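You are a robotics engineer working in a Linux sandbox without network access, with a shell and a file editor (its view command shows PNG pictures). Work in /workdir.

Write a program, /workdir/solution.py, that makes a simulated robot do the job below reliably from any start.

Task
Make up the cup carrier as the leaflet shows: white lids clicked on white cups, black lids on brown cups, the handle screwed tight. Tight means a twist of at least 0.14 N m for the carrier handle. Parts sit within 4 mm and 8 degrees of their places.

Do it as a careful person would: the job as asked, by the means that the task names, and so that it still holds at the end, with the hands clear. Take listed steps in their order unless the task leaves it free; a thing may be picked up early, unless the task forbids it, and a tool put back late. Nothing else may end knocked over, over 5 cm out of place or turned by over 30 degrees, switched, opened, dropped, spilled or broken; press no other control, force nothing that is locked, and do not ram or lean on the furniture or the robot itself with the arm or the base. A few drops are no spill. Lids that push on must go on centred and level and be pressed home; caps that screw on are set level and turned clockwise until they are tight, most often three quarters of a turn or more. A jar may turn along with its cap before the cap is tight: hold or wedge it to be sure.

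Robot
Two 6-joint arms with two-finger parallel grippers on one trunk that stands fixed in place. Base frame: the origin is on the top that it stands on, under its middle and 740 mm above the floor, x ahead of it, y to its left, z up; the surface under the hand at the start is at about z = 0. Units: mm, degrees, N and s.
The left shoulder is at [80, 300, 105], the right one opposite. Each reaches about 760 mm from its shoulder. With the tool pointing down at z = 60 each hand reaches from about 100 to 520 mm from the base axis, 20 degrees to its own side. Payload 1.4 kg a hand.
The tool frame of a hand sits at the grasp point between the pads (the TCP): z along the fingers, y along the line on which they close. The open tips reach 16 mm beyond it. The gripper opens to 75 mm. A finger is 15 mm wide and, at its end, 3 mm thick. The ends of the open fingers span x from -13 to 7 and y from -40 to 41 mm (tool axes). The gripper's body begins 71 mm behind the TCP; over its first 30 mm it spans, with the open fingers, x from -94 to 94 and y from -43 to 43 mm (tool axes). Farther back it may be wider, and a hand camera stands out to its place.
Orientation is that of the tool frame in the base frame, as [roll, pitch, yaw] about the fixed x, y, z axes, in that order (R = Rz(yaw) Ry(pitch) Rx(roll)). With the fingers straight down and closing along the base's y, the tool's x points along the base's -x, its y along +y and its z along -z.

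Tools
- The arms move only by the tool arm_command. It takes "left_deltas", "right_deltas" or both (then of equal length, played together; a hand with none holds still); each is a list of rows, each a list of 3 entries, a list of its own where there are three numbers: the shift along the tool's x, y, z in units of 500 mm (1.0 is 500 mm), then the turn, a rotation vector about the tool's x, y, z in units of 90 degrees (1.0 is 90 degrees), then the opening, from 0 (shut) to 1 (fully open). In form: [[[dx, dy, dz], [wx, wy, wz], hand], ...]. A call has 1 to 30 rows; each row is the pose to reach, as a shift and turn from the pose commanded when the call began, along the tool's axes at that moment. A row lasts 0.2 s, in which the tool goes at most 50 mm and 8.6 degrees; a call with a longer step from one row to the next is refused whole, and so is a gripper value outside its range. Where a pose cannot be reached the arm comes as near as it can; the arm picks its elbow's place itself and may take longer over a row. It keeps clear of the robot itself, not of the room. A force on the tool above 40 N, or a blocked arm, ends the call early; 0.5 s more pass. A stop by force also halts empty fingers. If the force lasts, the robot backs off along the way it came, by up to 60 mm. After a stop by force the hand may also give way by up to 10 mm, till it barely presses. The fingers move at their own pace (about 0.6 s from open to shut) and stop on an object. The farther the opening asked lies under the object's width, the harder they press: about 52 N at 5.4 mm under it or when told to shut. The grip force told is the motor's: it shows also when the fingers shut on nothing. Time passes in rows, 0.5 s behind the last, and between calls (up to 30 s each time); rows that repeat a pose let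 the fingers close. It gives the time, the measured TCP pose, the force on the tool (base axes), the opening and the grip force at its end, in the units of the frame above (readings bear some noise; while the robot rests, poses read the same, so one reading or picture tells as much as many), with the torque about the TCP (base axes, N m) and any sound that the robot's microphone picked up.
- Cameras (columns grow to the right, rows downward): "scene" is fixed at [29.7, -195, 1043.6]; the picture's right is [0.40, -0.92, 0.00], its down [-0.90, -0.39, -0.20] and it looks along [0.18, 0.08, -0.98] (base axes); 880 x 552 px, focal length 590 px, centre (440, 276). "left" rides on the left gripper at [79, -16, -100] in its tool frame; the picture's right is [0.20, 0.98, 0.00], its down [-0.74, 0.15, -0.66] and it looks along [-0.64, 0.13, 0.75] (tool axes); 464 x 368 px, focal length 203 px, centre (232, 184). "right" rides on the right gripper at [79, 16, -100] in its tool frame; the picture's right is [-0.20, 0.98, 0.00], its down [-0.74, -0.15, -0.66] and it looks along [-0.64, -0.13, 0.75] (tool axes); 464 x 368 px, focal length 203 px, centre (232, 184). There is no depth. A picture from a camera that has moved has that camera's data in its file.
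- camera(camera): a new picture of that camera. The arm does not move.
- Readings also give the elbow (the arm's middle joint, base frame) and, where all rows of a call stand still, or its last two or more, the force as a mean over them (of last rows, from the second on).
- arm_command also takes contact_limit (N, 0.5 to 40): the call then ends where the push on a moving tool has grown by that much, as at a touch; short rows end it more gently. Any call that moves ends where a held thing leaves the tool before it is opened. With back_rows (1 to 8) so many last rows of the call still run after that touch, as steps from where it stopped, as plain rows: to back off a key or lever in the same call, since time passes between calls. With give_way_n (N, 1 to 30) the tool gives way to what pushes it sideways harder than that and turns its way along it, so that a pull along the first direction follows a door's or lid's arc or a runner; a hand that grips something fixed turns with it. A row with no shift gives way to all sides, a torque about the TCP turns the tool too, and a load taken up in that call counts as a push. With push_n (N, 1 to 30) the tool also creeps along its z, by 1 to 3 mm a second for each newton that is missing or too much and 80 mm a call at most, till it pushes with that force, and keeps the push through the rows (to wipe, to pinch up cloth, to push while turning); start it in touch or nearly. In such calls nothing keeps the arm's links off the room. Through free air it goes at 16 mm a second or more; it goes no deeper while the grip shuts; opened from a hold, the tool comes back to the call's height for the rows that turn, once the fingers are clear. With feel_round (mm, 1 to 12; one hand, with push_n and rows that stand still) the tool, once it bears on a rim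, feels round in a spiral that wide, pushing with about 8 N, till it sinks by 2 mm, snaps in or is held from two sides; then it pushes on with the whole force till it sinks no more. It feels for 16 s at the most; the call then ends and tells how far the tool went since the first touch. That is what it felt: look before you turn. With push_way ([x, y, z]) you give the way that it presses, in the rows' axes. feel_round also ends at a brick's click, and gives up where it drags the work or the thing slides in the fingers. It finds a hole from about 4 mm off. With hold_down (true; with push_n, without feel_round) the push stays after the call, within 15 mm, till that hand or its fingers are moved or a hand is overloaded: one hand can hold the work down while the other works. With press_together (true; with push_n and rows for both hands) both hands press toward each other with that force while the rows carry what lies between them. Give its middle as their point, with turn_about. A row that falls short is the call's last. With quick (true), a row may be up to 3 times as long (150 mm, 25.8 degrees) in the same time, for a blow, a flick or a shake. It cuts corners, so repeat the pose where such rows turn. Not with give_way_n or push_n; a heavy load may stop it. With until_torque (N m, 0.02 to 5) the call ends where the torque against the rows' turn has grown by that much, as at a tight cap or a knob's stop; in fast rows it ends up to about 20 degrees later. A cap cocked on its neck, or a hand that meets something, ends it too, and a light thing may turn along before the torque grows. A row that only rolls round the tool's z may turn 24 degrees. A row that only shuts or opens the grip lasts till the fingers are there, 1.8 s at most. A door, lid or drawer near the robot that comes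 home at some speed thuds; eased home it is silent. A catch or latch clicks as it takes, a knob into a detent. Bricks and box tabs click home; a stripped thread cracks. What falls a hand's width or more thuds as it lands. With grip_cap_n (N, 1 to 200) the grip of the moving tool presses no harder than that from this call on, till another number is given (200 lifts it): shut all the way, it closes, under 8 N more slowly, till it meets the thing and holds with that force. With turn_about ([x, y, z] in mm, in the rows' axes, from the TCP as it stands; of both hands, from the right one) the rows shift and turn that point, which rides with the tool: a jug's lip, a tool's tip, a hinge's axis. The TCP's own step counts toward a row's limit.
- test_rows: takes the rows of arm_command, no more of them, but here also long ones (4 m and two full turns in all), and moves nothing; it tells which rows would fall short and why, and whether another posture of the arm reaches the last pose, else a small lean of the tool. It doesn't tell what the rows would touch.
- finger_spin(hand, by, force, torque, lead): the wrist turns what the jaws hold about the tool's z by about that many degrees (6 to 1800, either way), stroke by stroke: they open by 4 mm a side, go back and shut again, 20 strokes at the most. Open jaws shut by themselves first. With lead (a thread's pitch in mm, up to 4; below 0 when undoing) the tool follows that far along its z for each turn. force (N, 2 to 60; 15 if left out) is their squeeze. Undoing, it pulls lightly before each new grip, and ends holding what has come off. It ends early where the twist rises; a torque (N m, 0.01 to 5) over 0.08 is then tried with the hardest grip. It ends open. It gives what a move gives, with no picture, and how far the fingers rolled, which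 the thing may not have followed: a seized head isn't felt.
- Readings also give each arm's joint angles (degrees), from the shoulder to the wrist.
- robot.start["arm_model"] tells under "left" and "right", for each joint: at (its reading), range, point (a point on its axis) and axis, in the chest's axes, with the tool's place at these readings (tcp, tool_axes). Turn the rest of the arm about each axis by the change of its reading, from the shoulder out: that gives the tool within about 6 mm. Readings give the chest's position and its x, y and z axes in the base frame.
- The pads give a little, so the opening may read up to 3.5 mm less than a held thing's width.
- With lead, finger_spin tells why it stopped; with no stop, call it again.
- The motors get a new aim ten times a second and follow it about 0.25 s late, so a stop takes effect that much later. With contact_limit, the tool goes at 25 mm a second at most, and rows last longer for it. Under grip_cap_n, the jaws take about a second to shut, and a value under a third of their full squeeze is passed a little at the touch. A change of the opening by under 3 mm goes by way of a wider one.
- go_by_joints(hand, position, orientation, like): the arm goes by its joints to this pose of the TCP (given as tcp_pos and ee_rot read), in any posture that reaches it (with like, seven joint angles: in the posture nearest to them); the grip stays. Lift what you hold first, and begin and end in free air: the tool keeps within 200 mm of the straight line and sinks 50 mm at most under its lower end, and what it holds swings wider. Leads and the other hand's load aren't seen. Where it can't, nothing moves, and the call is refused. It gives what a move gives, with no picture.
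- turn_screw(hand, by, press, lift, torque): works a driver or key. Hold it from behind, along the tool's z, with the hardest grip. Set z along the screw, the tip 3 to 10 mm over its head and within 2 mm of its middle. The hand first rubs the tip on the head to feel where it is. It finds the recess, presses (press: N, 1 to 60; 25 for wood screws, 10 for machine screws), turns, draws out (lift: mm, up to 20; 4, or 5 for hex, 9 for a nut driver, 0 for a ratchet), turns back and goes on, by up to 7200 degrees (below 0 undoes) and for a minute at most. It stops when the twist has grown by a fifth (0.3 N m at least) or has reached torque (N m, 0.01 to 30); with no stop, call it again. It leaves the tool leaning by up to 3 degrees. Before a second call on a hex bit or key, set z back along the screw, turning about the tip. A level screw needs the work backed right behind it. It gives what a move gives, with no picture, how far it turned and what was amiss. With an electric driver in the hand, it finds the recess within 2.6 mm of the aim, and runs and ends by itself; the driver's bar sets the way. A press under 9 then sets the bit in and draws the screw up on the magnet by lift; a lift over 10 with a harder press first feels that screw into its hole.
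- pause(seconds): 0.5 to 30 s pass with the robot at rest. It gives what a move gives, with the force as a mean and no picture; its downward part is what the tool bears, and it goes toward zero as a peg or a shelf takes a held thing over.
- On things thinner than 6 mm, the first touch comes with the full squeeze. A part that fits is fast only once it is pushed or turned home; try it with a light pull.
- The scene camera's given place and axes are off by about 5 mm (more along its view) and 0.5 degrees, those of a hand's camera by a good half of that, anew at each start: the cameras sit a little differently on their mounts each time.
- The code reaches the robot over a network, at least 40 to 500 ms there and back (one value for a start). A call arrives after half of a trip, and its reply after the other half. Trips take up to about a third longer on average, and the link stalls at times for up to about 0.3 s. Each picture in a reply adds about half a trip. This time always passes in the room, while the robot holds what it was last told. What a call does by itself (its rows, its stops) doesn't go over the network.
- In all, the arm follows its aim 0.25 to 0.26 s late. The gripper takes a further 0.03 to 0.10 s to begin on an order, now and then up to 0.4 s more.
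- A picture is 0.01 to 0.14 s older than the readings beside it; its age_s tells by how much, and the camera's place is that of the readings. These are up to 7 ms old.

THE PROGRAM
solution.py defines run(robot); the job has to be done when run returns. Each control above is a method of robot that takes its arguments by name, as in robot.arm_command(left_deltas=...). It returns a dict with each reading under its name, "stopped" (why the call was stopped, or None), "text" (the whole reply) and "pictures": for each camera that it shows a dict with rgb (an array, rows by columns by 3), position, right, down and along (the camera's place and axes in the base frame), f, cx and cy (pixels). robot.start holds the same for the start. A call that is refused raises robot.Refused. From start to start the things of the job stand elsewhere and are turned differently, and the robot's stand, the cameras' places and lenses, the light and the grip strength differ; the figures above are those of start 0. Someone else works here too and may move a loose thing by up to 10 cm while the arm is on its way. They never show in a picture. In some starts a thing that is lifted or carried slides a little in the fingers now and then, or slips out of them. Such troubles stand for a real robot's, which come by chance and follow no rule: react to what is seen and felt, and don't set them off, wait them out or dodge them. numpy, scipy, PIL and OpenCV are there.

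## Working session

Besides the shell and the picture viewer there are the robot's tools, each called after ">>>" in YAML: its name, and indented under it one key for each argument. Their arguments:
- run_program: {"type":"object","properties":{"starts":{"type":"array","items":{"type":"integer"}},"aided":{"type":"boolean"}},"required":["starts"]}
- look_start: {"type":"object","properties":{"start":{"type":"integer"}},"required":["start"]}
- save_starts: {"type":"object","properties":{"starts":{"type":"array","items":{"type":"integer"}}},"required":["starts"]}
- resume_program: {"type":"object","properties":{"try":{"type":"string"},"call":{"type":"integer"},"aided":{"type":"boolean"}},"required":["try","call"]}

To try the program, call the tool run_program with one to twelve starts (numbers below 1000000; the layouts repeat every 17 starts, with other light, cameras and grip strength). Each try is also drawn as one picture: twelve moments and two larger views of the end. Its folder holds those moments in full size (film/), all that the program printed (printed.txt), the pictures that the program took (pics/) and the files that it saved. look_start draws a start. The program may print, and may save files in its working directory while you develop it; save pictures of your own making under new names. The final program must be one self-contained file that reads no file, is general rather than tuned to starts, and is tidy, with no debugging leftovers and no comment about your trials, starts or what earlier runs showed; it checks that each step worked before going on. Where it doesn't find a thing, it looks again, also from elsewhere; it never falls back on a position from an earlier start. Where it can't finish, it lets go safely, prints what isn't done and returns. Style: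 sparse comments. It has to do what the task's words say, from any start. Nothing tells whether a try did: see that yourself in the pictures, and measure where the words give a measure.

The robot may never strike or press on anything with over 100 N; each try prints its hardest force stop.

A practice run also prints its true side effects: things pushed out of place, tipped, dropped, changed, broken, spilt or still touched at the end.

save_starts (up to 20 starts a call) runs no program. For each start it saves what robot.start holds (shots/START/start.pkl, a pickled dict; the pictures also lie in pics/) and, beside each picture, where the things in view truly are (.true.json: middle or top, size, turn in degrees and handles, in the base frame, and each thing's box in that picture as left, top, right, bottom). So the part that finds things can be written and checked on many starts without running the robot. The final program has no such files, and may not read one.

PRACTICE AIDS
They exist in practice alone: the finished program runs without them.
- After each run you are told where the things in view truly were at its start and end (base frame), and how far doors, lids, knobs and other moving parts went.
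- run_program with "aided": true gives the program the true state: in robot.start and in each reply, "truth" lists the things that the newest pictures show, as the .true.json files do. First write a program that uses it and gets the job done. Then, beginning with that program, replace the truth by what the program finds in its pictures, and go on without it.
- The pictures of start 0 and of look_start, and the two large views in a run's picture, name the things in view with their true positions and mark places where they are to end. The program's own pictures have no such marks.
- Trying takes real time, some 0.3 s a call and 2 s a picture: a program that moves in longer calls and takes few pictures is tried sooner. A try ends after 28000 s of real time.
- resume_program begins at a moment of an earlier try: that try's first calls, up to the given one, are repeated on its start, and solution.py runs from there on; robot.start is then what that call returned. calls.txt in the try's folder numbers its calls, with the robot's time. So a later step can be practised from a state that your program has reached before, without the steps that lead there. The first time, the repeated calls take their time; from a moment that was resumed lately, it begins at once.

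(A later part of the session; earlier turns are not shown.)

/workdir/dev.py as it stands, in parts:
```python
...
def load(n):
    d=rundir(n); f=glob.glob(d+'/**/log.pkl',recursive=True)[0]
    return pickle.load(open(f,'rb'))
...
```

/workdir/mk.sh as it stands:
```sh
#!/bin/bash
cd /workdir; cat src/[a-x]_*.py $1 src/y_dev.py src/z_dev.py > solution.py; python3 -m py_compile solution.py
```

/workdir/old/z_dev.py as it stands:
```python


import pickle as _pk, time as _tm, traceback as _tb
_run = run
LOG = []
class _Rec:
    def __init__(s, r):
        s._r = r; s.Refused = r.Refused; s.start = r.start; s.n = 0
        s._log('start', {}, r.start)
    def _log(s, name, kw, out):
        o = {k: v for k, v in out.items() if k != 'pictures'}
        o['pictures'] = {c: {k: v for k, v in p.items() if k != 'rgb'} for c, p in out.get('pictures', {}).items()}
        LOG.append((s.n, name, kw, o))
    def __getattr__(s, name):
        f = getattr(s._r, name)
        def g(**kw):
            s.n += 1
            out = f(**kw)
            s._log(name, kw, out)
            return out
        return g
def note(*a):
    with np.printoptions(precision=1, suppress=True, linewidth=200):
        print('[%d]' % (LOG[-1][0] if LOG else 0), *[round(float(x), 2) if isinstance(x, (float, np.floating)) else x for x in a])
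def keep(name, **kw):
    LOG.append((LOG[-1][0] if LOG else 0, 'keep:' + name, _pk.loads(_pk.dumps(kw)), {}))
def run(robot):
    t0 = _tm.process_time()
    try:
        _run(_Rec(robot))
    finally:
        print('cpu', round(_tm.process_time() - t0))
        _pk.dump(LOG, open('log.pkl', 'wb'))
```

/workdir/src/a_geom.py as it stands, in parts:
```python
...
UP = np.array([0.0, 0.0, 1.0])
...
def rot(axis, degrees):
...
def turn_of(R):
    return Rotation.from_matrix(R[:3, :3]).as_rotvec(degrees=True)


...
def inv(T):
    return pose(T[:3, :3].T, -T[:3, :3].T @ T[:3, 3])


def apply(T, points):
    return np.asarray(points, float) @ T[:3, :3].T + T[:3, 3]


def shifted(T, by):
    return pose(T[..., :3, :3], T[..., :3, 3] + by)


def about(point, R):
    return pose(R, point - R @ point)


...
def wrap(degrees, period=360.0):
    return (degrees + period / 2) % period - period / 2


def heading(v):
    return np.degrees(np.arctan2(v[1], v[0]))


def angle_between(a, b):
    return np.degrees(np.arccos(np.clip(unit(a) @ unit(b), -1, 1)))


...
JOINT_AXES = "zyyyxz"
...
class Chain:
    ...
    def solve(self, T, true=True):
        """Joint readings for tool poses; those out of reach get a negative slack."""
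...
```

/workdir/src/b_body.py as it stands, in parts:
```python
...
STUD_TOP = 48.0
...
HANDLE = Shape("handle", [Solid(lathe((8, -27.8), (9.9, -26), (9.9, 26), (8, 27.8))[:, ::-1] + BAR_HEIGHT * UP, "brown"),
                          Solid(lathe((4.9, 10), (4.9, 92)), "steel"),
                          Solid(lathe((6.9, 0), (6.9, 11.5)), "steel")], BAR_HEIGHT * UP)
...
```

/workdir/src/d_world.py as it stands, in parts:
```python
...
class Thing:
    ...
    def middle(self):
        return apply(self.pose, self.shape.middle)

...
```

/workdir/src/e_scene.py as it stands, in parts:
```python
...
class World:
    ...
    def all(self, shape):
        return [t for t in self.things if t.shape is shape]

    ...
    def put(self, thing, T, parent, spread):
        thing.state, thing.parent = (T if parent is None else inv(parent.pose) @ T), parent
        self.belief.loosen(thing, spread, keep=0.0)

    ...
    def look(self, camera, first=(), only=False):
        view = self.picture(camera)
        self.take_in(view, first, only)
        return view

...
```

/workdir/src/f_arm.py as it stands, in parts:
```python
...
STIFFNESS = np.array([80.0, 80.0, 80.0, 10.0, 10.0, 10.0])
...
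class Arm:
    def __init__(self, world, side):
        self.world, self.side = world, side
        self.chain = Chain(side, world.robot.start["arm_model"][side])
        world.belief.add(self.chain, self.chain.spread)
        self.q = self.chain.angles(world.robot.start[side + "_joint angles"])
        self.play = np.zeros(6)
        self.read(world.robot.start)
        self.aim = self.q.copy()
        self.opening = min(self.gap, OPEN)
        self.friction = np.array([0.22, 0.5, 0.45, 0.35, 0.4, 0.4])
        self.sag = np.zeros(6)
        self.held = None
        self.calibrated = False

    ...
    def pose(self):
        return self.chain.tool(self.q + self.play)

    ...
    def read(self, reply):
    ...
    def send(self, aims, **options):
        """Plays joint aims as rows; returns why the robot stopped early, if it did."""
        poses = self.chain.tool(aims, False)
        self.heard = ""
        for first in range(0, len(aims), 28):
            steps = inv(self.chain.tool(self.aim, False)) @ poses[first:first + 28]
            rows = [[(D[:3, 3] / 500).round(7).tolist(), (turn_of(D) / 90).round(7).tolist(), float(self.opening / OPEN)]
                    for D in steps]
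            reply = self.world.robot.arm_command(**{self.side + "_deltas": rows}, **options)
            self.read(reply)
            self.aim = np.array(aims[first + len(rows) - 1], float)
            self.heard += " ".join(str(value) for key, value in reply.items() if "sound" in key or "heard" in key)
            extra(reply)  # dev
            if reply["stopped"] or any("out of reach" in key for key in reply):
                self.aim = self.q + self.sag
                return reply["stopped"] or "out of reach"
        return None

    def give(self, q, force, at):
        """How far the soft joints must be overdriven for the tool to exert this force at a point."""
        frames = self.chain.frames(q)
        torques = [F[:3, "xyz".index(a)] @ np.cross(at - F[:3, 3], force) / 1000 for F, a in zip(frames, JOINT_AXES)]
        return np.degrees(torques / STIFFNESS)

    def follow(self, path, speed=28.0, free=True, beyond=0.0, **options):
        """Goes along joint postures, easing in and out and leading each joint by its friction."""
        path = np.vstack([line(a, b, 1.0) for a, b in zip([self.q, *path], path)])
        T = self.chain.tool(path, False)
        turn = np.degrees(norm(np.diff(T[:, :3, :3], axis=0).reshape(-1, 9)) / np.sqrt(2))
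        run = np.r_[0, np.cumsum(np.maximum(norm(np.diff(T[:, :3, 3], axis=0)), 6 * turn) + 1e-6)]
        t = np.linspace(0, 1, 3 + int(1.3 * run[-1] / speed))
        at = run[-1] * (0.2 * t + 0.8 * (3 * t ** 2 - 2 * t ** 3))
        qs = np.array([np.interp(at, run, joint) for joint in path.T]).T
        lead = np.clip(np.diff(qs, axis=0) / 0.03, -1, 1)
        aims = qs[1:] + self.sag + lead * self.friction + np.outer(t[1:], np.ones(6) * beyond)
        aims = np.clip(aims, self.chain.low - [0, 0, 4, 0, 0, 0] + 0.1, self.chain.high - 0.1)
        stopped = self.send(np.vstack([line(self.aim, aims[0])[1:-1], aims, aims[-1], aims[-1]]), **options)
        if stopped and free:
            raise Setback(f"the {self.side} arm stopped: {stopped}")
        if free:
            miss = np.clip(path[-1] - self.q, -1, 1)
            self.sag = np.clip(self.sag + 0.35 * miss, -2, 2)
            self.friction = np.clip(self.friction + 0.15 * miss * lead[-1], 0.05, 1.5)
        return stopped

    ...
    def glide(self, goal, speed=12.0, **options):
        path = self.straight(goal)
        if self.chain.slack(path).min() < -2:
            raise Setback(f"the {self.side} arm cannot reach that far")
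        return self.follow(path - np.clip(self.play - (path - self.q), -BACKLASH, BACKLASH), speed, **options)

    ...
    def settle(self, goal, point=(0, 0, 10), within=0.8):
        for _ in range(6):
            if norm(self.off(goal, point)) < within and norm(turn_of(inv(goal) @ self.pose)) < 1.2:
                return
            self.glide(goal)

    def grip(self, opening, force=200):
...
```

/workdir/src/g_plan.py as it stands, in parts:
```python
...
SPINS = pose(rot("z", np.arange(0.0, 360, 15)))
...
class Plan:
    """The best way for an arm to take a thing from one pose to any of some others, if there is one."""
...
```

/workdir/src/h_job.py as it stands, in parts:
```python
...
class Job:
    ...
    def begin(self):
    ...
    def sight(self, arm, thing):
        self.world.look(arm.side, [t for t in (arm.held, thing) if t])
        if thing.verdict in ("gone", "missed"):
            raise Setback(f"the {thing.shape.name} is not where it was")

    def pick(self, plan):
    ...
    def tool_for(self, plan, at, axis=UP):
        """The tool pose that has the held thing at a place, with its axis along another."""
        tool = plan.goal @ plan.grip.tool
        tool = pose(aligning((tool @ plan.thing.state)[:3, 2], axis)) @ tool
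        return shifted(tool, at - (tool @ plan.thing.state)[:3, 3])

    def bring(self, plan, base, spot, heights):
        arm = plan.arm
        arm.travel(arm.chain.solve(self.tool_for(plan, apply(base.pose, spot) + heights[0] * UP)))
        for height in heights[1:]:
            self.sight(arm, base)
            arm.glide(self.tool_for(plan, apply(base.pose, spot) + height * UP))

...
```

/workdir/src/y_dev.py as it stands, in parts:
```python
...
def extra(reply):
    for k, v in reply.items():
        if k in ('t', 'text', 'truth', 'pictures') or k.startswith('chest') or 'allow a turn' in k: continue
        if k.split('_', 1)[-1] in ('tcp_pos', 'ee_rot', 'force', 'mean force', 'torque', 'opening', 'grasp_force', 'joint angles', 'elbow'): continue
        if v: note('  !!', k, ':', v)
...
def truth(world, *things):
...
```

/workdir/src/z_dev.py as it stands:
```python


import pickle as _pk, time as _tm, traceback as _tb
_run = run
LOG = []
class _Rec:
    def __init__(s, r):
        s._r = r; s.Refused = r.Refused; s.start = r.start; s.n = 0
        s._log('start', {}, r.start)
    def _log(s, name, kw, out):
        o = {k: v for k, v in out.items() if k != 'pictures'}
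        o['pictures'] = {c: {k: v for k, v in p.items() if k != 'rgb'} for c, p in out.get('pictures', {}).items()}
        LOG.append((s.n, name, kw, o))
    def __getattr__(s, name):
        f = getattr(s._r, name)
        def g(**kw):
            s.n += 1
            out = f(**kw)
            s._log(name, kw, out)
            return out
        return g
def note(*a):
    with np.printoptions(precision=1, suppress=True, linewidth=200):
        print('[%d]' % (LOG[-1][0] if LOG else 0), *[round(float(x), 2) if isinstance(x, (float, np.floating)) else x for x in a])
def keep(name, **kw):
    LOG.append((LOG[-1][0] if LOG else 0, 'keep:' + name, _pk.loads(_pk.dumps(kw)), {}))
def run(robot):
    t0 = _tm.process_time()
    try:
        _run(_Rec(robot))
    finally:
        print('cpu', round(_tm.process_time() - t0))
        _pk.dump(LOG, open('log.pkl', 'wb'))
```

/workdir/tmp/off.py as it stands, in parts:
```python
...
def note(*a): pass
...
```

```bash
cd /workdir && python3 - <<'E'
s=open('src/f_arm.py').read()
a=s.index('    def give(');b=s.index('    def follow(')
s=s[:a]+'''    def give(self, q, push):
        """How far the soft joints must be overdriven for the tool to push straight down."""
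        frames = self.chain.frames(q)
        at = frames[-1][..., :3, 3]
        torques = [(F[..., :3, "xyz".index(a)] * np.cross(UP, at - F[..., :3, 3])).sum(-1) * push / 1000
                   for F, a in zip(frames, JOINT_AXES)]
        return np.degrees(np.stack(torques, -1) / STIFFNESS)

'''+s[b:]
s=s.replace("free=True, beyond=0.0, **options","free=True, push=0.0, **options")
s=s.replace("np.outer(t[1:], np.ones(6) * beyond)","self.give(qs[1:], self.push + t[1:] * (push - self.push))\n        self.push = push")
s=s.replace("        self.held = None\n","        self.push = 0.0\n        self.held = None\n")
open('src/f_arm.py','w').write(s)
s=open('src/f_arm.py').read()
s=s.replace("            extra(reply)  # dev\n","            extra(reply); keep('stiff', aim=self.aim, q=self.q, f=self.force, t=self.torque, sag=self.sag, fr=self.friction)  # dev\n")
open('src/f_arm.py','w').write(s)
E
cat > tmp/e2.py <<'E'

def run(robot):
    job = Job(robot); job.begin(); w = job.world
    h = w.all(HANDLE)[0]; car = job.carrier
    spot = STUD_TOP * UP
    plan = Plan(job.main, h, h.pose, shifted(SPINS, apply(car.pose, spot)), (car,), lift=25); arm = plan.arm
    job.pick(plan)
    job.bring(plan, car, spot, (25, 12, 5))
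    job.sight(arm, car)
    arm.settle(job.tool_for(plan, apply(car.pose, spot) + 2 * UP), h.state[:3, 3])
    arm.glide(job.tool_for(plan, apply(car.pose, spot) - 7 * UP), free=False)
    def tool(az, lean):
        R = rot('z', az) @ rot('y', 180 - lean + 0 * az)
        return pose(R, np.r_[car.at[:2], h.middle[2]] - R @ [-1, 0, 4])
    face = heading(car.at - arm.chain.foot)
    total = 0
    for stroke in range(8):
        T0 = arm.pose; az = face + wrap(heading(T0[:, 1]) - 90 - face)
        for p in (5, 10) if stroke == 0 else (10,):
            arm.follow([arm.q], free=False, push=p); note('push', p, arm.force, (arm.torque * 1000).round(), arm.pose[:3, 3] - T0[:3, 3], turn_of(inv(T0) @ arm.pose))
        a = 0; tq = 0
        while az - a > face - 60:
            a += 15 if tq < .1 else 3
            arm.glide(about(car.at, rot('z', -a)) @ T0, free=False, push=10)
            done = wrap(heading(T0[:, 1]) - heading(arm.pose[:, 1])); tq = arm.torque[2]
            note(int(total + a), a - done, arm.force, (arm.torque * 1000).round(), h.at - car.at, arm.gap)
            if tq > 1.2 or arm.heard: break
        total += done
        arm.follow([arm.q], free=False)
        w.look(arm.side, [h, car]); truth(w, h); note(car.at, heading(car.pose[:, 0]))
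        arm.grip(75); arm.held = None; w.put(h, h.pose, car, (.3, .3, 1, .5, .5, 2))
        if tq > 1.2: break
        w.look(arm.side, [h, car])
        top = face + 75 - (face + 75 - heading(h.pose[:, 0])) % 90
        lean = angle_between(arm.pose[:3, 2], -UP)
        arm.follow(arm.chain.solve(tool(np.linspace(az - a, top, 20), np.linspace(lean, 10, 20))))
        w.look(arm.side, [h, car])
        arm.settle(tool(top, 10))
        arm.grip(0); w.put(h, h.pose, arm, (1, 1, 1, 1, 1, 1)); arm.held = h
E
./mk.sh tmp/e2.py
```

```text
(no output)
```

>>> run_program:
  starts: [0]
  aided: true

```text
start 0: the program ran to its end; ended at 459 s after 208 calls; force stops 0; side effects: sample handle is still touched; picture: runs/010_start0/film.png
truly, at the start (base frame, mm): cup carrier middle [268.0, -162.0, 24.0], turned 64.0 degrees; tasting cup middle [112.0, -67.0, 29.0], turned -27.0 degrees; tasting cup middle [50.0, 89.0, 29.0], turned 94.0 degrees; tasting cup middle [428.0, -91.0, 29.0], turned 165.0 degrees; tasting cup middle [348.0, -16.0, 29.0], turned -47.0 degrees; sip lid middle [484.0, -459.0, 9.0], turned 70.0 degrees; sip lid middle [428.0, -264.0, 9.0], turned -9.0 degrees; sip lid middle [292.0, -407.0, 9.0], turned -21.0 degrees; sip lid middle [602.0, -269.0, 9.0], turned 57.0 degrees; carrier handle middle [497.0, -168.0, 55.0], turned 6.0 degrees; peg block middle [583.0, -392.0, 13.0], turned -45.0 degrees; leaflet middle [522.0, 77.0, 133.0], turned -47.0 degrees
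truly, at the end (base frame, mm): cup carrier middle [266.0, -162.0, 24.0], turned 64.0 degrees; tasting cup middle [112.0, -67.0, 29.0], turned -27.0 degrees; tasting cup middle [50.0, 89.0, 29.0], turned 94.0 degrees; tasting cup middle [428.0, -91.0, 29.0], turned 165.0 degrees; tasting cup middle [348.0, -16.0, 29.0], turned -47.0 degrees; sip lid middle [484.0, -459.0, 9.0], turned 70.0 degrees; sip lid middle [428.0, -264.0, 9.0], turned -9.0 degrees; sip lid middle [292.0, -407.0, 9.0], turned -21.0 degrees; sip lid middle [602.0, -269.0, 9.0], turned 57.0 degrees; carrier handle middle [266.0, -162.0, 95.0], turned 64.0 degrees; leaflet middle [522.0, 77.0, 133.0], turned -47.0 degrees; peg block middle [583.0, -392.0, 13.0], turned -45.0 degrees
.9
[140] 372 0.46 [-0.   0.3  9.4] [-20.  20.  40.] [-1.  -1.  40.3] 18.9
[141] 387 0.53 [-0.2  0.9  9.9] [-140.  -80.   40.] [-1.3 -1.1 40.3] 18.9
[142] 402 0.66 [-0.1 -0.4 10.1] [50.  0. 80.] [-1.5 -0.9 40.2] 18.9
[143] 417 0.53 [-0.4  0.2 10.1] [-60. -20.  60.] [-1.7 -0.8 40.2] 18.9
[145]    truth carrier handle [265.0, -162.0, 96.0] mine-true [-0.1  0.3 -0.2] {'yaw': -28.0, 'tilt': 0, 'foot_top_z': [41.0, 151.0]}
[145] [ 264.6 -160.3    0.4] 64.37
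[154] push 10 [0.2 0.1 8.8] [ -50. -130.  -30.] [-0.2 -0.  -0.3] [-0.1  0.1  0. ]
[155] 432 0.74 [0.1 0.7 9.9] [-50.   0.  20.] [-0.9  0.6 40.1] 55.3
[156] 447 0.61 [-0.3  1.   9.8] [30. 30. 20.] [-0.7  0.2 40. ] 55.3
[157] 462 0.69 [ 0.4  0.2 10.4] [ 0. 70. 40.] [-0.6  0.3 40. ] 55.3
[158] 477 0.96 [-0.1  1.3 10.2] [-240.  120.   80.] [-0.6 -0.  40. ] 55.3
[159] 492 1.01 [ 0.5  2.6 11.2] [-620.  140.   30.] [-0.4 -0.3 39.8] 55.3
[160] 507 0.56 [0.6 2.5 9.8] [-550.  280.   50.] [-0.3 -0.7 39.7] 55.3
[162]    truth carrier handle [265.0, -162.0, 96.0] mine-true [-0.1  0.2 -0.1] {'yaw': -117.0, 'tilt': 0, 'foot_top_z': [41.0, 151.0]}
[162] [ 264.6 -160.3    0.5] 64.37
[171] push 10 [ 0.5 -0.  10. ] [ 20. -20. -60.] [-0.1 -0.  -0.4] [-0.  0. -0.]
[172] 521 0.7 [-0.4 -0.6  8.2] [30. 20. 10.] [-0.7  0.1 39.6] 18.8
[173] 536 0.77 [-0.1  0.6  9. ] [-70. 100.  70.] [-0.5 -0.7 39.6] 18.8
[174] 551 0.66 [ 0.6  0.8 10.6] [-110.   90.   30.] [-0.4 -0.5 39.7] 18.8
[175] 566 0.86 [ 0.2  1.3 11. ] [-110.  -40.   20.] [-0.5 -0.3 39.5] 18.8
[176] 581 0.52 [-0.2  1.1  9.8] [-120.  -40.   20.] [-0.5 -0.3 39.5] 18.8
[177] 596 0.5 [-0.1  0.6  8.2] [-80. 100.  70.] [-0.1 -0.3 39.5] 18.8
[179]    truth carrier handle [265.0, -162.0, 96.0] mine-true [ 0.1  0.2 -0.5] {'yaw': 153.0, 'tilt': 0, 'foot_top_z': [41.0, 151.0]}
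[179] [ 264.6 -160.3    0.5] 64.35
[188] push 10 [-0.2  0.1  8.7] [  80. -110.   20.] [-0.5 -0.4 -0.9] [-0.1  0.2 -0. ]
[189] 611 0.52 [-0.5 -0.9  7.9] [220. -30.  60.] [-1.4 -0.2 39. ] 55.2
[190] 626 0.51 [-0.2  0.1  8.5] [ 80. -60.  30.] [-1.1 -0.  39.1] 55.2
[191] 641 0.79 [-0.8  1.1  9.9] [ -90. -120.   60.] [-1.3 -0.1 39.1] 55.2
[192] 656 0.67 [-0.2  0.9 10.7] [-170.  -50.   70.] [-1.3 -0.1 39.1] 55.2
[193] 671 0.6 [-0.6 -0.1  9.7] [50. 20. 20.] [-1.4  0.1 39.3] 55.2
[194] 686 0.77 [-0.2  1.8 11.3] [-220.   50.   50.] [-1.5  0.2 39.3] 55.2
[196]    truth carrier handle [265.0, -162.0, 95.0] mine-true [-0.2  0.2  0.5] {'yaw': 64.0, 'tilt': 0, 'foot_top_z': [40.0, 150.0]}
[196] [ 264.6 -160.3    0.5] 64.33
cpu 25
```

```bash
cd /workdir && python3 - <<'E'
s=open('tmp/e2.py').read()
s=s.replace("range(8)","range(14)").replace("face - 60","face - 80").replace("face + 75","face + 100").replace("a += 15 if tq < .1 else 3","a += (45 if total + a < 700 and az - a > face - 40 else 12) if tq < .1 else 3")
s=s.replace("; note('push', p, arm.force, (arm.torque * 1000).round(), arm.pose[:3, 3] - T0[:3, 3], turn_of(inv(T0) @ arm.pose))","")
s=s.replace("            note(int(total + a), a - done, arm.force, (arm.torque * 1000).round(), h.at - car.at, arm.gap)","            print('%d:%.1f:%d' % (total + done, a - done, tq * 1000), end=' ')")
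s=s.replace("done = wrap(heading(T0[:, 1]) - heading(arm.pose[:, 1]))","done = a + wrap(heading(T0[:, 1]) - heading(arm.pose[:, 1]) - a)")
s=s.replace("truth(w, h); note(car.at, heading(car.pose[:, 0]))","note(car.at, heading(car.pose[:, 0]), h.at[2])")
open('tmp/e2.py','w').write(s)
E
./mk.sh tmp/e2.py
```

```text
(no output)
```

>>> run_program:
  starts: [0]
  aided: true

```text
start 0: the program ran to its end; ended at 1187 s after 521 calls; force stops 0; side effects: sample handle is still touched; picture: runs/011_start0/film.png
truly, at the start (base frame, mm): cup carrier middle [268.0, -162.0, 24.0], turned 64.0 degrees; tasting cup middle [112.0, -67.0, 29.0], turned -27.0 degrees; tasting cup middle [50.0, 89.0, 29.0], turned 94.0 degrees; tasting cup middle [428.0, -91.0, 29.0], turned 165.0 degrees; tasting cup middle [348.0, -16.0, 29.0], turned -47.0 degrees; sip lid middle [484.0, -459.0, 9.0], turned 70.0 degrees; sip lid middle [428.0, -264.0, 9.0], turned -9.0 degrees; sip lid middle [292.0, -407.0, 9.0], turned -21.0 degrees; sip lid middle [602.0, -269.0, 9.0], turned 57.0 degrees; carrier handle middle [497.0, -168.0, 55.0], turned 6.0 degrees; peg block middle [583.0, -392.0, 13.0], turned -45.0 degrees; leaflet middle [522.0, 77.0, 133.0], turned -47.0 degrees
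truly, at the end (base frame, mm): cup carrier middle [269.0, -159.0, 24.0], turned 57.0 degrees; tasting cup middle [112.0, -67.0, 29.0], turned -27.0 degrees; tasting cup middle [50.0, 89.0, 29.0], turned 94.0 degrees; tasting cup middle [428.0, -91.0, 29.0], turned 165.0 degrees; tasting cup middle [348.0, -16.0, 29.0], turned -47.0 degrees; sip lid middle [484.0, -459.0, 9.0], turned 70.0 degrees; sip lid middle [428.0, -264.0, 9.0], turned -9.0 degrees; sip lid middle [292.0, -407.0, 9.0], turned -21.0 degrees; sip lid middle [602.0, -269.0, 9.0], turned 57.0 degrees; carrier handle middle [269.0, -159.0, 94.0], turned -45.0 degrees; leaflet middle [522.0, 77.0, 133.0], turned -47.0 degrees; peg block middle [583.0, -392.0, 13.0], turned -45.0 degrees
30:2.8:380 1333:2.4:330 [274] [ 263.5 -157.8    0.4] 58.2 38.97
1342:2.7:380 1345:2.6:310 1349:2.4:310 1351:2.8:410 1354:2.5:320 1358:2.3:330 1360:3.0:390 1363:2.7:390 1366:2.8:380 1369:2.9:420 1372:2.9:370 1375:2.7:400 1378:2.7:370 1381:2.8:400 1384:3.1:440 1387:2.9:420 1390:2.5:370 1393:2.7:360 1396:3.1:400 1399:2.7:330 1402:2.8:370 1405:2.8:340 1408:2.7:400 1411:2.5:310 1414:2.7:310 1417:2.9:390 1420:2.7:370 1424:2.2:350 [313] [ 263.5 -157.7    0.4] 58.15 39.03
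1433:2.8:350 1436:2.8:370 1439:2.8:390 1442:2.3:310 1445:2.6:380 1449:2.2:290 1451:2.9:350 1454:2.7:370 1457:2.4:350 1460:2.8:330 1463:2.7:310 1466:2.5:370 1469:2.6:370 1472:2.8:360 1475:2.7:360 1478:2.9:330 1481:2.6:320 1485:2.1:340 1487:2.8:340 1490:2.7:340 1493:2.7:360 1496:2.4:350 1499:2.4:360 1502:2.3:340 1506:2.1:330 1508:2.5:340 1511:2.4:300 1514:2.6:350 [355] [ 263.6 -157.7    0.4] 58.11 38.97
1523:2.8:360 1526:2.8:360 1529:2.8:350 1532:2.7:330 1536:2.5:380 1539:2.6:320 1541:2.8:390 1545:2.4:360 1547:2.7:390 1551:2.6:390 1554:2.6:380 1556:2.7:330 1559:2.7:390 1563:2.4:340 1565:2.7:360 1569:2.4:320 1572:2.4:370 1574:2.7:380 1578:2.5:320 1580:2.8:430 1584:2.5:360 1587:2.2:280 1590:2.3:320 1593:2.6:350 1596:2.6:320 1599:2.4:320 1602:2.4:360 1605:2.6:370 [394] [ 263.7 -157.8    0.4] 58.08 39.03
1614:2.4:370 1617:3.0:410 1620:2.6:330 1623:2.8:420 1626:2.4:390 1629:2.3:350 1632:3.0:400 1635:2.7:390 1637:3.1:420 1641:2.7:430 1644:2.7:400 1647:3.0:380 1650:2.4:410 1653:2.7:380 1656:2.6:380 1659:2.9:390 1662:2.8:360 1665:2.8:390 1668:2.5:380 1671:2.4:410 1674:2.5:330 1677:2.5:380 1680:2.4:380 1683:2.5:340 1686:2.6:410 1689:2.7:370 1692:2.3:360 1695:2.7:370 [434] [ 264.1 -157.7    0.4] 58.01 39.06
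1704:2.6:360 1708:2.3:360 1710:2.7:320 1713:2.4:300 1716:2.4:340 1720:2.0:320 1723:2.1:320 1726:2.0:260 1728:2.4:340 1732:2.1:300 1734:2.8:390 1737:2.6:300 1740:2.3:350 1743:2.6:300 1746:2.7:330 1749:2.6:350 1752:2.4:390 1755:2.7:350 1758:2.4:350 1761:2.6:370 1764:2.8:360 1767:2.4:320 1770:2.5:350 1773:2.3:340 1776:2.3:300 1780:2.1:330 1783:1.9:310 1785:2.3:350 [474] [ 264.2 -157.7    0.4] 57.97 38.73
1794:3.0:350 1798:2.4:360 1801:2.5:350 1804:2.6:360 1807:2.6:370 1810:2.7:380 1813:2.8:360 1816:2.4:330 1819:2.4:340 1822:2.8:390 1825:2.6:350 1827:3.0:410 1831:2.9:350 1834:2.7:360 1837:2.7:370 1840:2.1:340 1843:2.5:320 1846:2.5:350 1849:2.3:310 1852:2.3:310 1855:2.6:360 1858:2.5:340 1861:2.5:380 1864:2.6:340 1868:1.9:270 1870:2.5:340 1873:2.4:340 1876:2.4:320 [513] [ 264.3 -157.7    0.4] 57.93 38.8
cpu 30
```

```bash
cd /workdir && grep -v found runs/011_start0/printed.txt | sed -n 5,14p | cut -c1-900; grep -n "!!" runs/011_start0/printed.txt | grep -o ".\{40\}!!.*" | head
```

```text
44:0.4:10 56:0.2:10 68:0.7:10 80:0.6:20 [59] [ 264.7 -160.3    0.3] 64.31 41.56
124:0.6:40 169:0.6:80 214:0.7:70 259:1.0:30 [79] [ 264.7 -160.3    0.4] 64.32 41.25
303:0.9:50 348:0.8:30 393:0.8:40 439:0.3:20 [98] [ 264.7 -160.2    0.4] 64.32 41.15
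483:0.7:20 528:0.7:60 573:0.2:60 618:0.3:60 [122] [ 264.8 -160.2    0.4] 64.3 40.06
663:0.7:30 708:0.7:40 720:0.3:60 732:0.5:50 744:0.5:80 756:0.6:60 768:0.3:60 780:0.7:50 791:0.9:30 804:0.5:30 [145] [ 264.8 -160.2    0.4] 64.28 37.14
816:-0.0:50 828:0.1:90 840:0.2:70 852:0.0:50 863:0.3:70 875:0.4:40 888:0.2:60 900:0.1:40 911:0.5:60 923:0.5:30 935:0.6:50 947:0.5:40 959:0.4:60 971:0.6:60 983:0.6:30 [172] [ 264.9 -160.2    0.4] 64.25 36.39
995:0.2:40 1007:0.5:80 1019:0.5:80 1031:0.3:50 1043:0.4:60 1055:0.4:10 1067:0.3:60 1079:0.3:40 1091:0.4:50 1103:0.4:70 1115:0.4:50 1126:0.7:120 1129:1.3:130 1132:1.3:160 1135:1.3:130 1138:1.5:230 1141:1.6:220 1143:1.7:270 1147:1.6:260 1149:2.1:240 1152:1.9:330 1155:1.8:340 [205] [ 263.5 -159.7    0.4] 55.21 39.2
1165:2.3:360 1168:2.0:350 1171:2.1:320 1174:1.9:330 1177:2.1:390 1180:2.3:340 1183:2.4:410 1186:2.5:400 1189:2.0:350 1192:2.0:300 1195:2.4:400 1198:2.3:310 1201:2.7:290 1204:2.7:320 1207:2.4:320 1210:2.5:350 1213:2.5:320 1216:2.6:310 1219:2.5:350 1222:2.7:380 1225:2.7:390 1228:2.7:340 1231:2.8:370 1234:2.6:310 1237:2.8:340 1240:2.0:270 1243:2.3:310 1246:2.2:300 1249:2.6:330 1252:2.3:270 1255:2.6:350 1258:2.4:320 1261:2.7:330 1264:2.6:300 1267:2.7:360 1270:2.4:330 1273:2.5:360 1275:2.9:350 1279:2.3:320 1282:2.4:360 1285:2.5:380 1288:2.5:310 1291:2.7:340 1294:2.4:390 1297:2.4:310 1300:2.2:350 1303:2.2:350 1306:2.2:300 1309:2.1:300 1312:2.4:320 1314:3.0:320 1318:2.3:330 1321:2.7:360 1324:2.4:300 1327:2.4:340 1330:2.8:380 1333:2.4:330 [274] [ 263.5 -157.8    0.4] 58.2 38.97
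1342:2.7:380 1345:2.6:310 1349:2.4:310 1351:2.8:410 1354:2.5:320 1358:2.3:330 1360:3.0:390 1363:2.7:390 1366:2.8:380 1369:2.9:420 1372:2.9:370 1375:2.7:400 1378:2.7:370 1381:2.8:400 1384:3.1:440 1387:2.9:420 1390:2.5:370 1393:2.7:360 1396:3.1:400 1399:2.7:330 1402:2.8:370 1405:2.8:340 1408:2.7:400 1411:2.5:310 1414:2.7:310 1417:2.9:390 1420:2.7:370 1424:2.2:350 [313] [ 263.5 -157.7    0.4] 58.15 39.03
1433:2.8:350 1436:2.8:370 1439:2.8:390 1442:2.3:310 1445:2.6:380 1449:2.2:290 1451:2.9:350 1454:2.7:370 1457:2.4:350 1460:2.8:330 1463:2.7:310 1466:2.5:370 1469:2.6:370 1472:2.8:360 1475:2.7:360 1478:2.9:330 1481:2.6:320 1485:2.1:340 1487:2.8:340 1490:2.7:340 1493:2.7:360 1496:2.4:350 1499:2.4:360 1502:2.3:340 1506:2.1:330 1508:2.5:340 1511:2.4:300 1514:2.6:350 [355] [ 263.6 -157.7    0.4] 58.11 38.97
```

```bash
cd /workdir && python3 - <<'E'
exec(open('dev.py').read())
L=load((11,0))
for n,name,kw,o in L:
    if name=='camera' and n>50:
        print(n,[(t['name'][:9],t['centre'],t['yaw'],t.get('tilt')) for t in o['truth'] if 'carrier' in t['name']])
    if name=='arm_command' and 190<n<206: print(n,o['right_force'],o['right_torque'],o['right_ee_rot'],o['right_opening'])
print([o for n,name,kw,o in L if n==198 and name=='arm_command'][0]['text'])
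E
```

```text
59 [('cup carri', [267.0, -161.0, 24.0], 64.0, 0), ('carrier h', [267.0, -161.0, 97.0], -50.0, 0)]
61 [('cup carri', [267.0, -161.0, 24.0], 64.0, 0), ('carrier h', [267.0, -161.0, 97.0], -50.0, 0)]
64 [('cup carri', [267.0, -161.0, 24.0], 64.0, 0), ('carrier h', [267.0, -161.0, 97.0], -50.0, 0)]
79 [('cup carri', [267.0, -161.0, 24.0], 64.0, 0), ('carrier h', [267.0, -161.0, 97.0], 130.0, 0)]
81 [('cup carri', [267.0, -161.0, 24.0], 64.0, 0), ('carrier h', [267.0, -161.0, 97.0], 130.0, 0)]
84 [('cup carri', [267.0, -161.0, 24.0], 64.0, 0), ('carrier h', [267.0, -161.0, 97.0], 130.0, 0)]
98 [('cup carri', [267.0, -161.0, 24.0], 64.0, 0), ('carrier h', [267.0, -161.0, 96.0], -50.0, 0)]
100 [('cup carri', [267.0, -161.0, 24.0], 64.0, 0), ('carrier h', [267.0, -161.0, 96.0], -50.0, 0)]
103 [('cup carri', [267.0, -161.0, 24.0], 64.0, 0), ('carrier h', [267.0, -161.0, 96.0], -50.0, 0)]
122 [('cup carri', [267.0, -161.0, 24.0], 64.0, 0), ('carrier h', [267.0, -161.0, 96.0], 130.0, 0)]
124 [('cup carri', [267.0, -161.0, 24.0], 64.0, 0), ('carrier h', [267.0, -161.0, 96.0], 130.0, 0)]
127 [('cup carri', [267.0, -161.0, 24.0], 64.0, 0), ('carrier h', [267.0, -161.0, 96.0], 130.0, 0)]
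145 [('cup carri', [267.0, -161.0, 24.0], 64.0, 0), ('carrier h', [267.0, -161.0, 95.0], -55.0, 0)]
147 [('cup carri', [267.0, -161.0, 24.0], 64.0, 0), ('carrier h', [267.0, -161.0, 95.0], -55.0, 0)]
150 [('cup carri', [267.0, -161.0, 24.0], 64.0, 0), ('carrier h', [267.0, -161.0, 95.0], -55.0, 0)]
172 [('cup carri', [267.0, -161.0, 24.0], 63.0, 0), ('carrier h', [267.0, -161.0, 95.0], 125.0, 0)]
174 [('cup carri', [267.0, -161.0, 24.0], 63.0, 0), ('carrier h', [267.0, -161.0, 95.0], 125.0, 0)]
177 [('cup carri', [267.0, -161.0, 24.0], 63.0, 0), ('carrier h', [267.0, -161.0, 95.0], 125.0, 0)]
191 [-2.0, 0.4, 6.5] [0.01, -0.04, 0.07] [-179.9, 9.5, -175.5] 18.4
192 [0.4, 0.0, 8.0] [0.16, 0.07, 0.05] [-179.7, 9.7, 172.5] 18.4
193 [0.6, -1.2, 9.2] [0.12, 0.11, 0.12] [-179.6, 9.9, 160.9] 18.4
194 [-1.2, 0.8, 5.1] [0.03, -0.14, 0.13] [-179.6, 9.8, 158.5] 18.4
195 [0.2, 0.4, 6.9] [0.07, -0.03, 0.16] [-179.6, 9.9, 155.5] 18.4
196 [0.5, -1.7, 7.3] [0.12, 0.1, 0.13] [-179.5, 10.0, 152.6] 18.4
197 [-0.7, 0.1, 7.1] [-0.03, -0.01, 0.23] [-179.5, 9.9, 149.7] 18.4
198 [-0.6, 0.1, 6.9] [0.09, -0.03, 0.22] [-179.5, 9.9, 146.8] 18.4
199 [0.0, 0.1, 8.0] [0.07, 0.06, 0.27] [-179.5, 10.0, 143.9] 18.4
200 [-0.8, -0.6, 6.9] [-0.06, -0.01, 0.26] [-179.5, 10.0, 140.8] 18.4
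201 [0.0, 1.1, 6.3] [-0.09, -0.01, 0.24] [-179.5, 9.9, 138.3] 18.4
202 [0.2, -0.1, 6.5] [0.0, -0.03, 0.33] [-179.4, 10.0, 135.2] 18.4
203 [-0.8, -0.2, 5.4] [-0.04, -0.04, 0.34] [-179.4, 10.0, 132.1] 18.4
204 [0.5, 0.2, 0.3] [-0.05, 0.01, -0.01] [-179.6, 9.9, 132.3] 18.4
205 [('cup carri', [266.0, -160.0, 24.0], 55.0, 0), ('carrier h', [266.0, -160.0, 94.0], -47.0, 0)]
207 [('cup carri', [266.0, -160.0, 24.0], 55.0, 0), ('carrier h', [266.0, -160.0, 94.0], -47.0, 0)]
210 [('cup carri', [266.0, -160.0, 24.0], 55.0, 0), ('carrier h', [266.0, -160.0, 94.0], -47.0, 0)]
274 [('cup carri', [266.0, -159.0, 24.0], -122.0, 0), ('carrier h', [266.0, -159.0, 94.0], 136.0, 0)]
276 [('cup carri', [266.0, -159.0, 24.0], -122.0, 0), ('carrier h', [266.0, -159.0, 94.0], 136.0, 0)]
279 [('cup carri', [266.0, -159.0, 24.0], -122.0, 0), ('carrier h', [266.0, -159.0, 94.0], 136.0, 0)]
313 [('cup carri', [266.0, -157.0, 24.0], 147.0, 0), ('carrier h', [266.0, -157.0, 94.0], 46.0, 0)]
315 [('cup carri', [266.0, -157.0, 24.0], 147.0, 0), ('carrier h', [266.0, -157.0, 94.0], 46.0, 0)]
318 [('cup carri', [266.0, -157.0, 24.0], 147.0, 0), ('carrier h', [266.0, -157.0, 94.0], 46.0, 0)]
355 [('cup carri', [268.0, -159.0, 24.0], 57.0, 0), ('carrier h', [268.0, -159.0, 94.0], -44.0, 0)]
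357 [('cup carri', [268.0, -159.0, 24.0], 57.0, 0), ('carrier h', [268.0, -159.0, 94.0], -44.0, 0)]
360 [('cup carri', [268.0, -159.0, 24.0], 57.0, 0), ('carrier h', [268.0, -159.0, 94.0], -44.0, 0)]
394 [('cup carri', [269.0, -158.0, 24.0], -33.0, 0), ('carrier h', [269.0, -158.0, 94.0], -134.0, 0)]
396 [('cup carri', [269.0, -158.0, 24.0], -33.0, 0), ('carrier h', [269.0, -158.0, 94.0], -134.0, 0)]
399 [('cup carri', [269.0, -158.0, 24.0], -33.0, 0), ('carrier h', [269.0, -158.0, 94.0], -134.0, 0)]
434 [('cup carri', [268.0, -159.0, 24.0], -123.0, 0), ('carrier h', [268.0, -159.0, 94.0], 136.0, 0)]
436 [('cup carri', [268.0, -159.0, 24.0], -123.0, 0), ('carrier h', [268.0, -159.0, 94.0], 136.0, 0)]
439 [('cup carri', [268.0, -159.0, 24.0], -123.0, 0), ('carrier h', [268.0, -159.0, 94.0], 136.0, 0)]
474 [('cup carri', [269.0, -159.0, 24.0], 147.0, 0), ('carrier h', [269.0, -159.0, 94.0], 46.0, 0)]
476 [('cup carri', [269.0, -159.0, 24.0], 147.0, 0), ('carrier h', [269.0, -159.0, 94.0], 46.0, 0)]
479 [('cup carri', [269.0, -159.0, 24.0], 147.0, 0), ('carrier h', [269.0, -159.0, 94.0], 46.0, 0)]
513 [('cup carri', [268.0, -158.0, 24.0], 57.0, 0), ('carrier h', [268.0, -158.0, 94.0], -45.0, 0)]
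515 [('cup carri', [268.0, -158.0, 24.0], 57.0, 0), ('carrier h', [268.0, -158.0, 94.0], -45.0, 0)]
518 [('cup carri', [268.0, -158.0, 24.0], 57.0, 0), ('carrier h', [268.0, -158.0, 94.0], -45.0, 0)]
t: 510.0
left_tcp_pos: [252.9, 301.9, 209.1]
left_ee_rot: [179.6, 11.6, -179.9]
left_force: [0.0, 0.2, 0.2]
left_mean force: [0.26, -0.05, 0.05]
left_torque: [-0.01, 0.01, 0.01]
left_opening: 75.4
left_grasp_force: 0.0
left_joint angles: [-0.2, -14.7, 0.0, 96.8, 86.3, 90.4, -0.1]
left_elbow: [13.6, 301.8, 358.2]
right_tcp_pos: [267.0, -160.6, 142.2]
right_ee_rot: [-179.5, 9.9, 146.8]
right_force: [-0.6, 0.1, 6.9]
right_mean force: [-0.3, 0.18, 6.4]
right_torque: [0.09, -0.03, 0.22]
right_opening: 18.4
right_grasp_force: 52.0
right_joint angles: [31.1, -4.3, 0.0, 103.7, 76.7, 99.2, 64.1]
right_elbow: [62.1, -301.0, 368.4]
right joints allow a turn about the tool's z of: [50.0, -200.0]
chest position: [-0.1, 0.1, 104.9]
chest axes: [[1.0, 0.0, 0.0001], [0.0, 1.0, 0.0], [-0.0001, 0.0, 1.0]]
```

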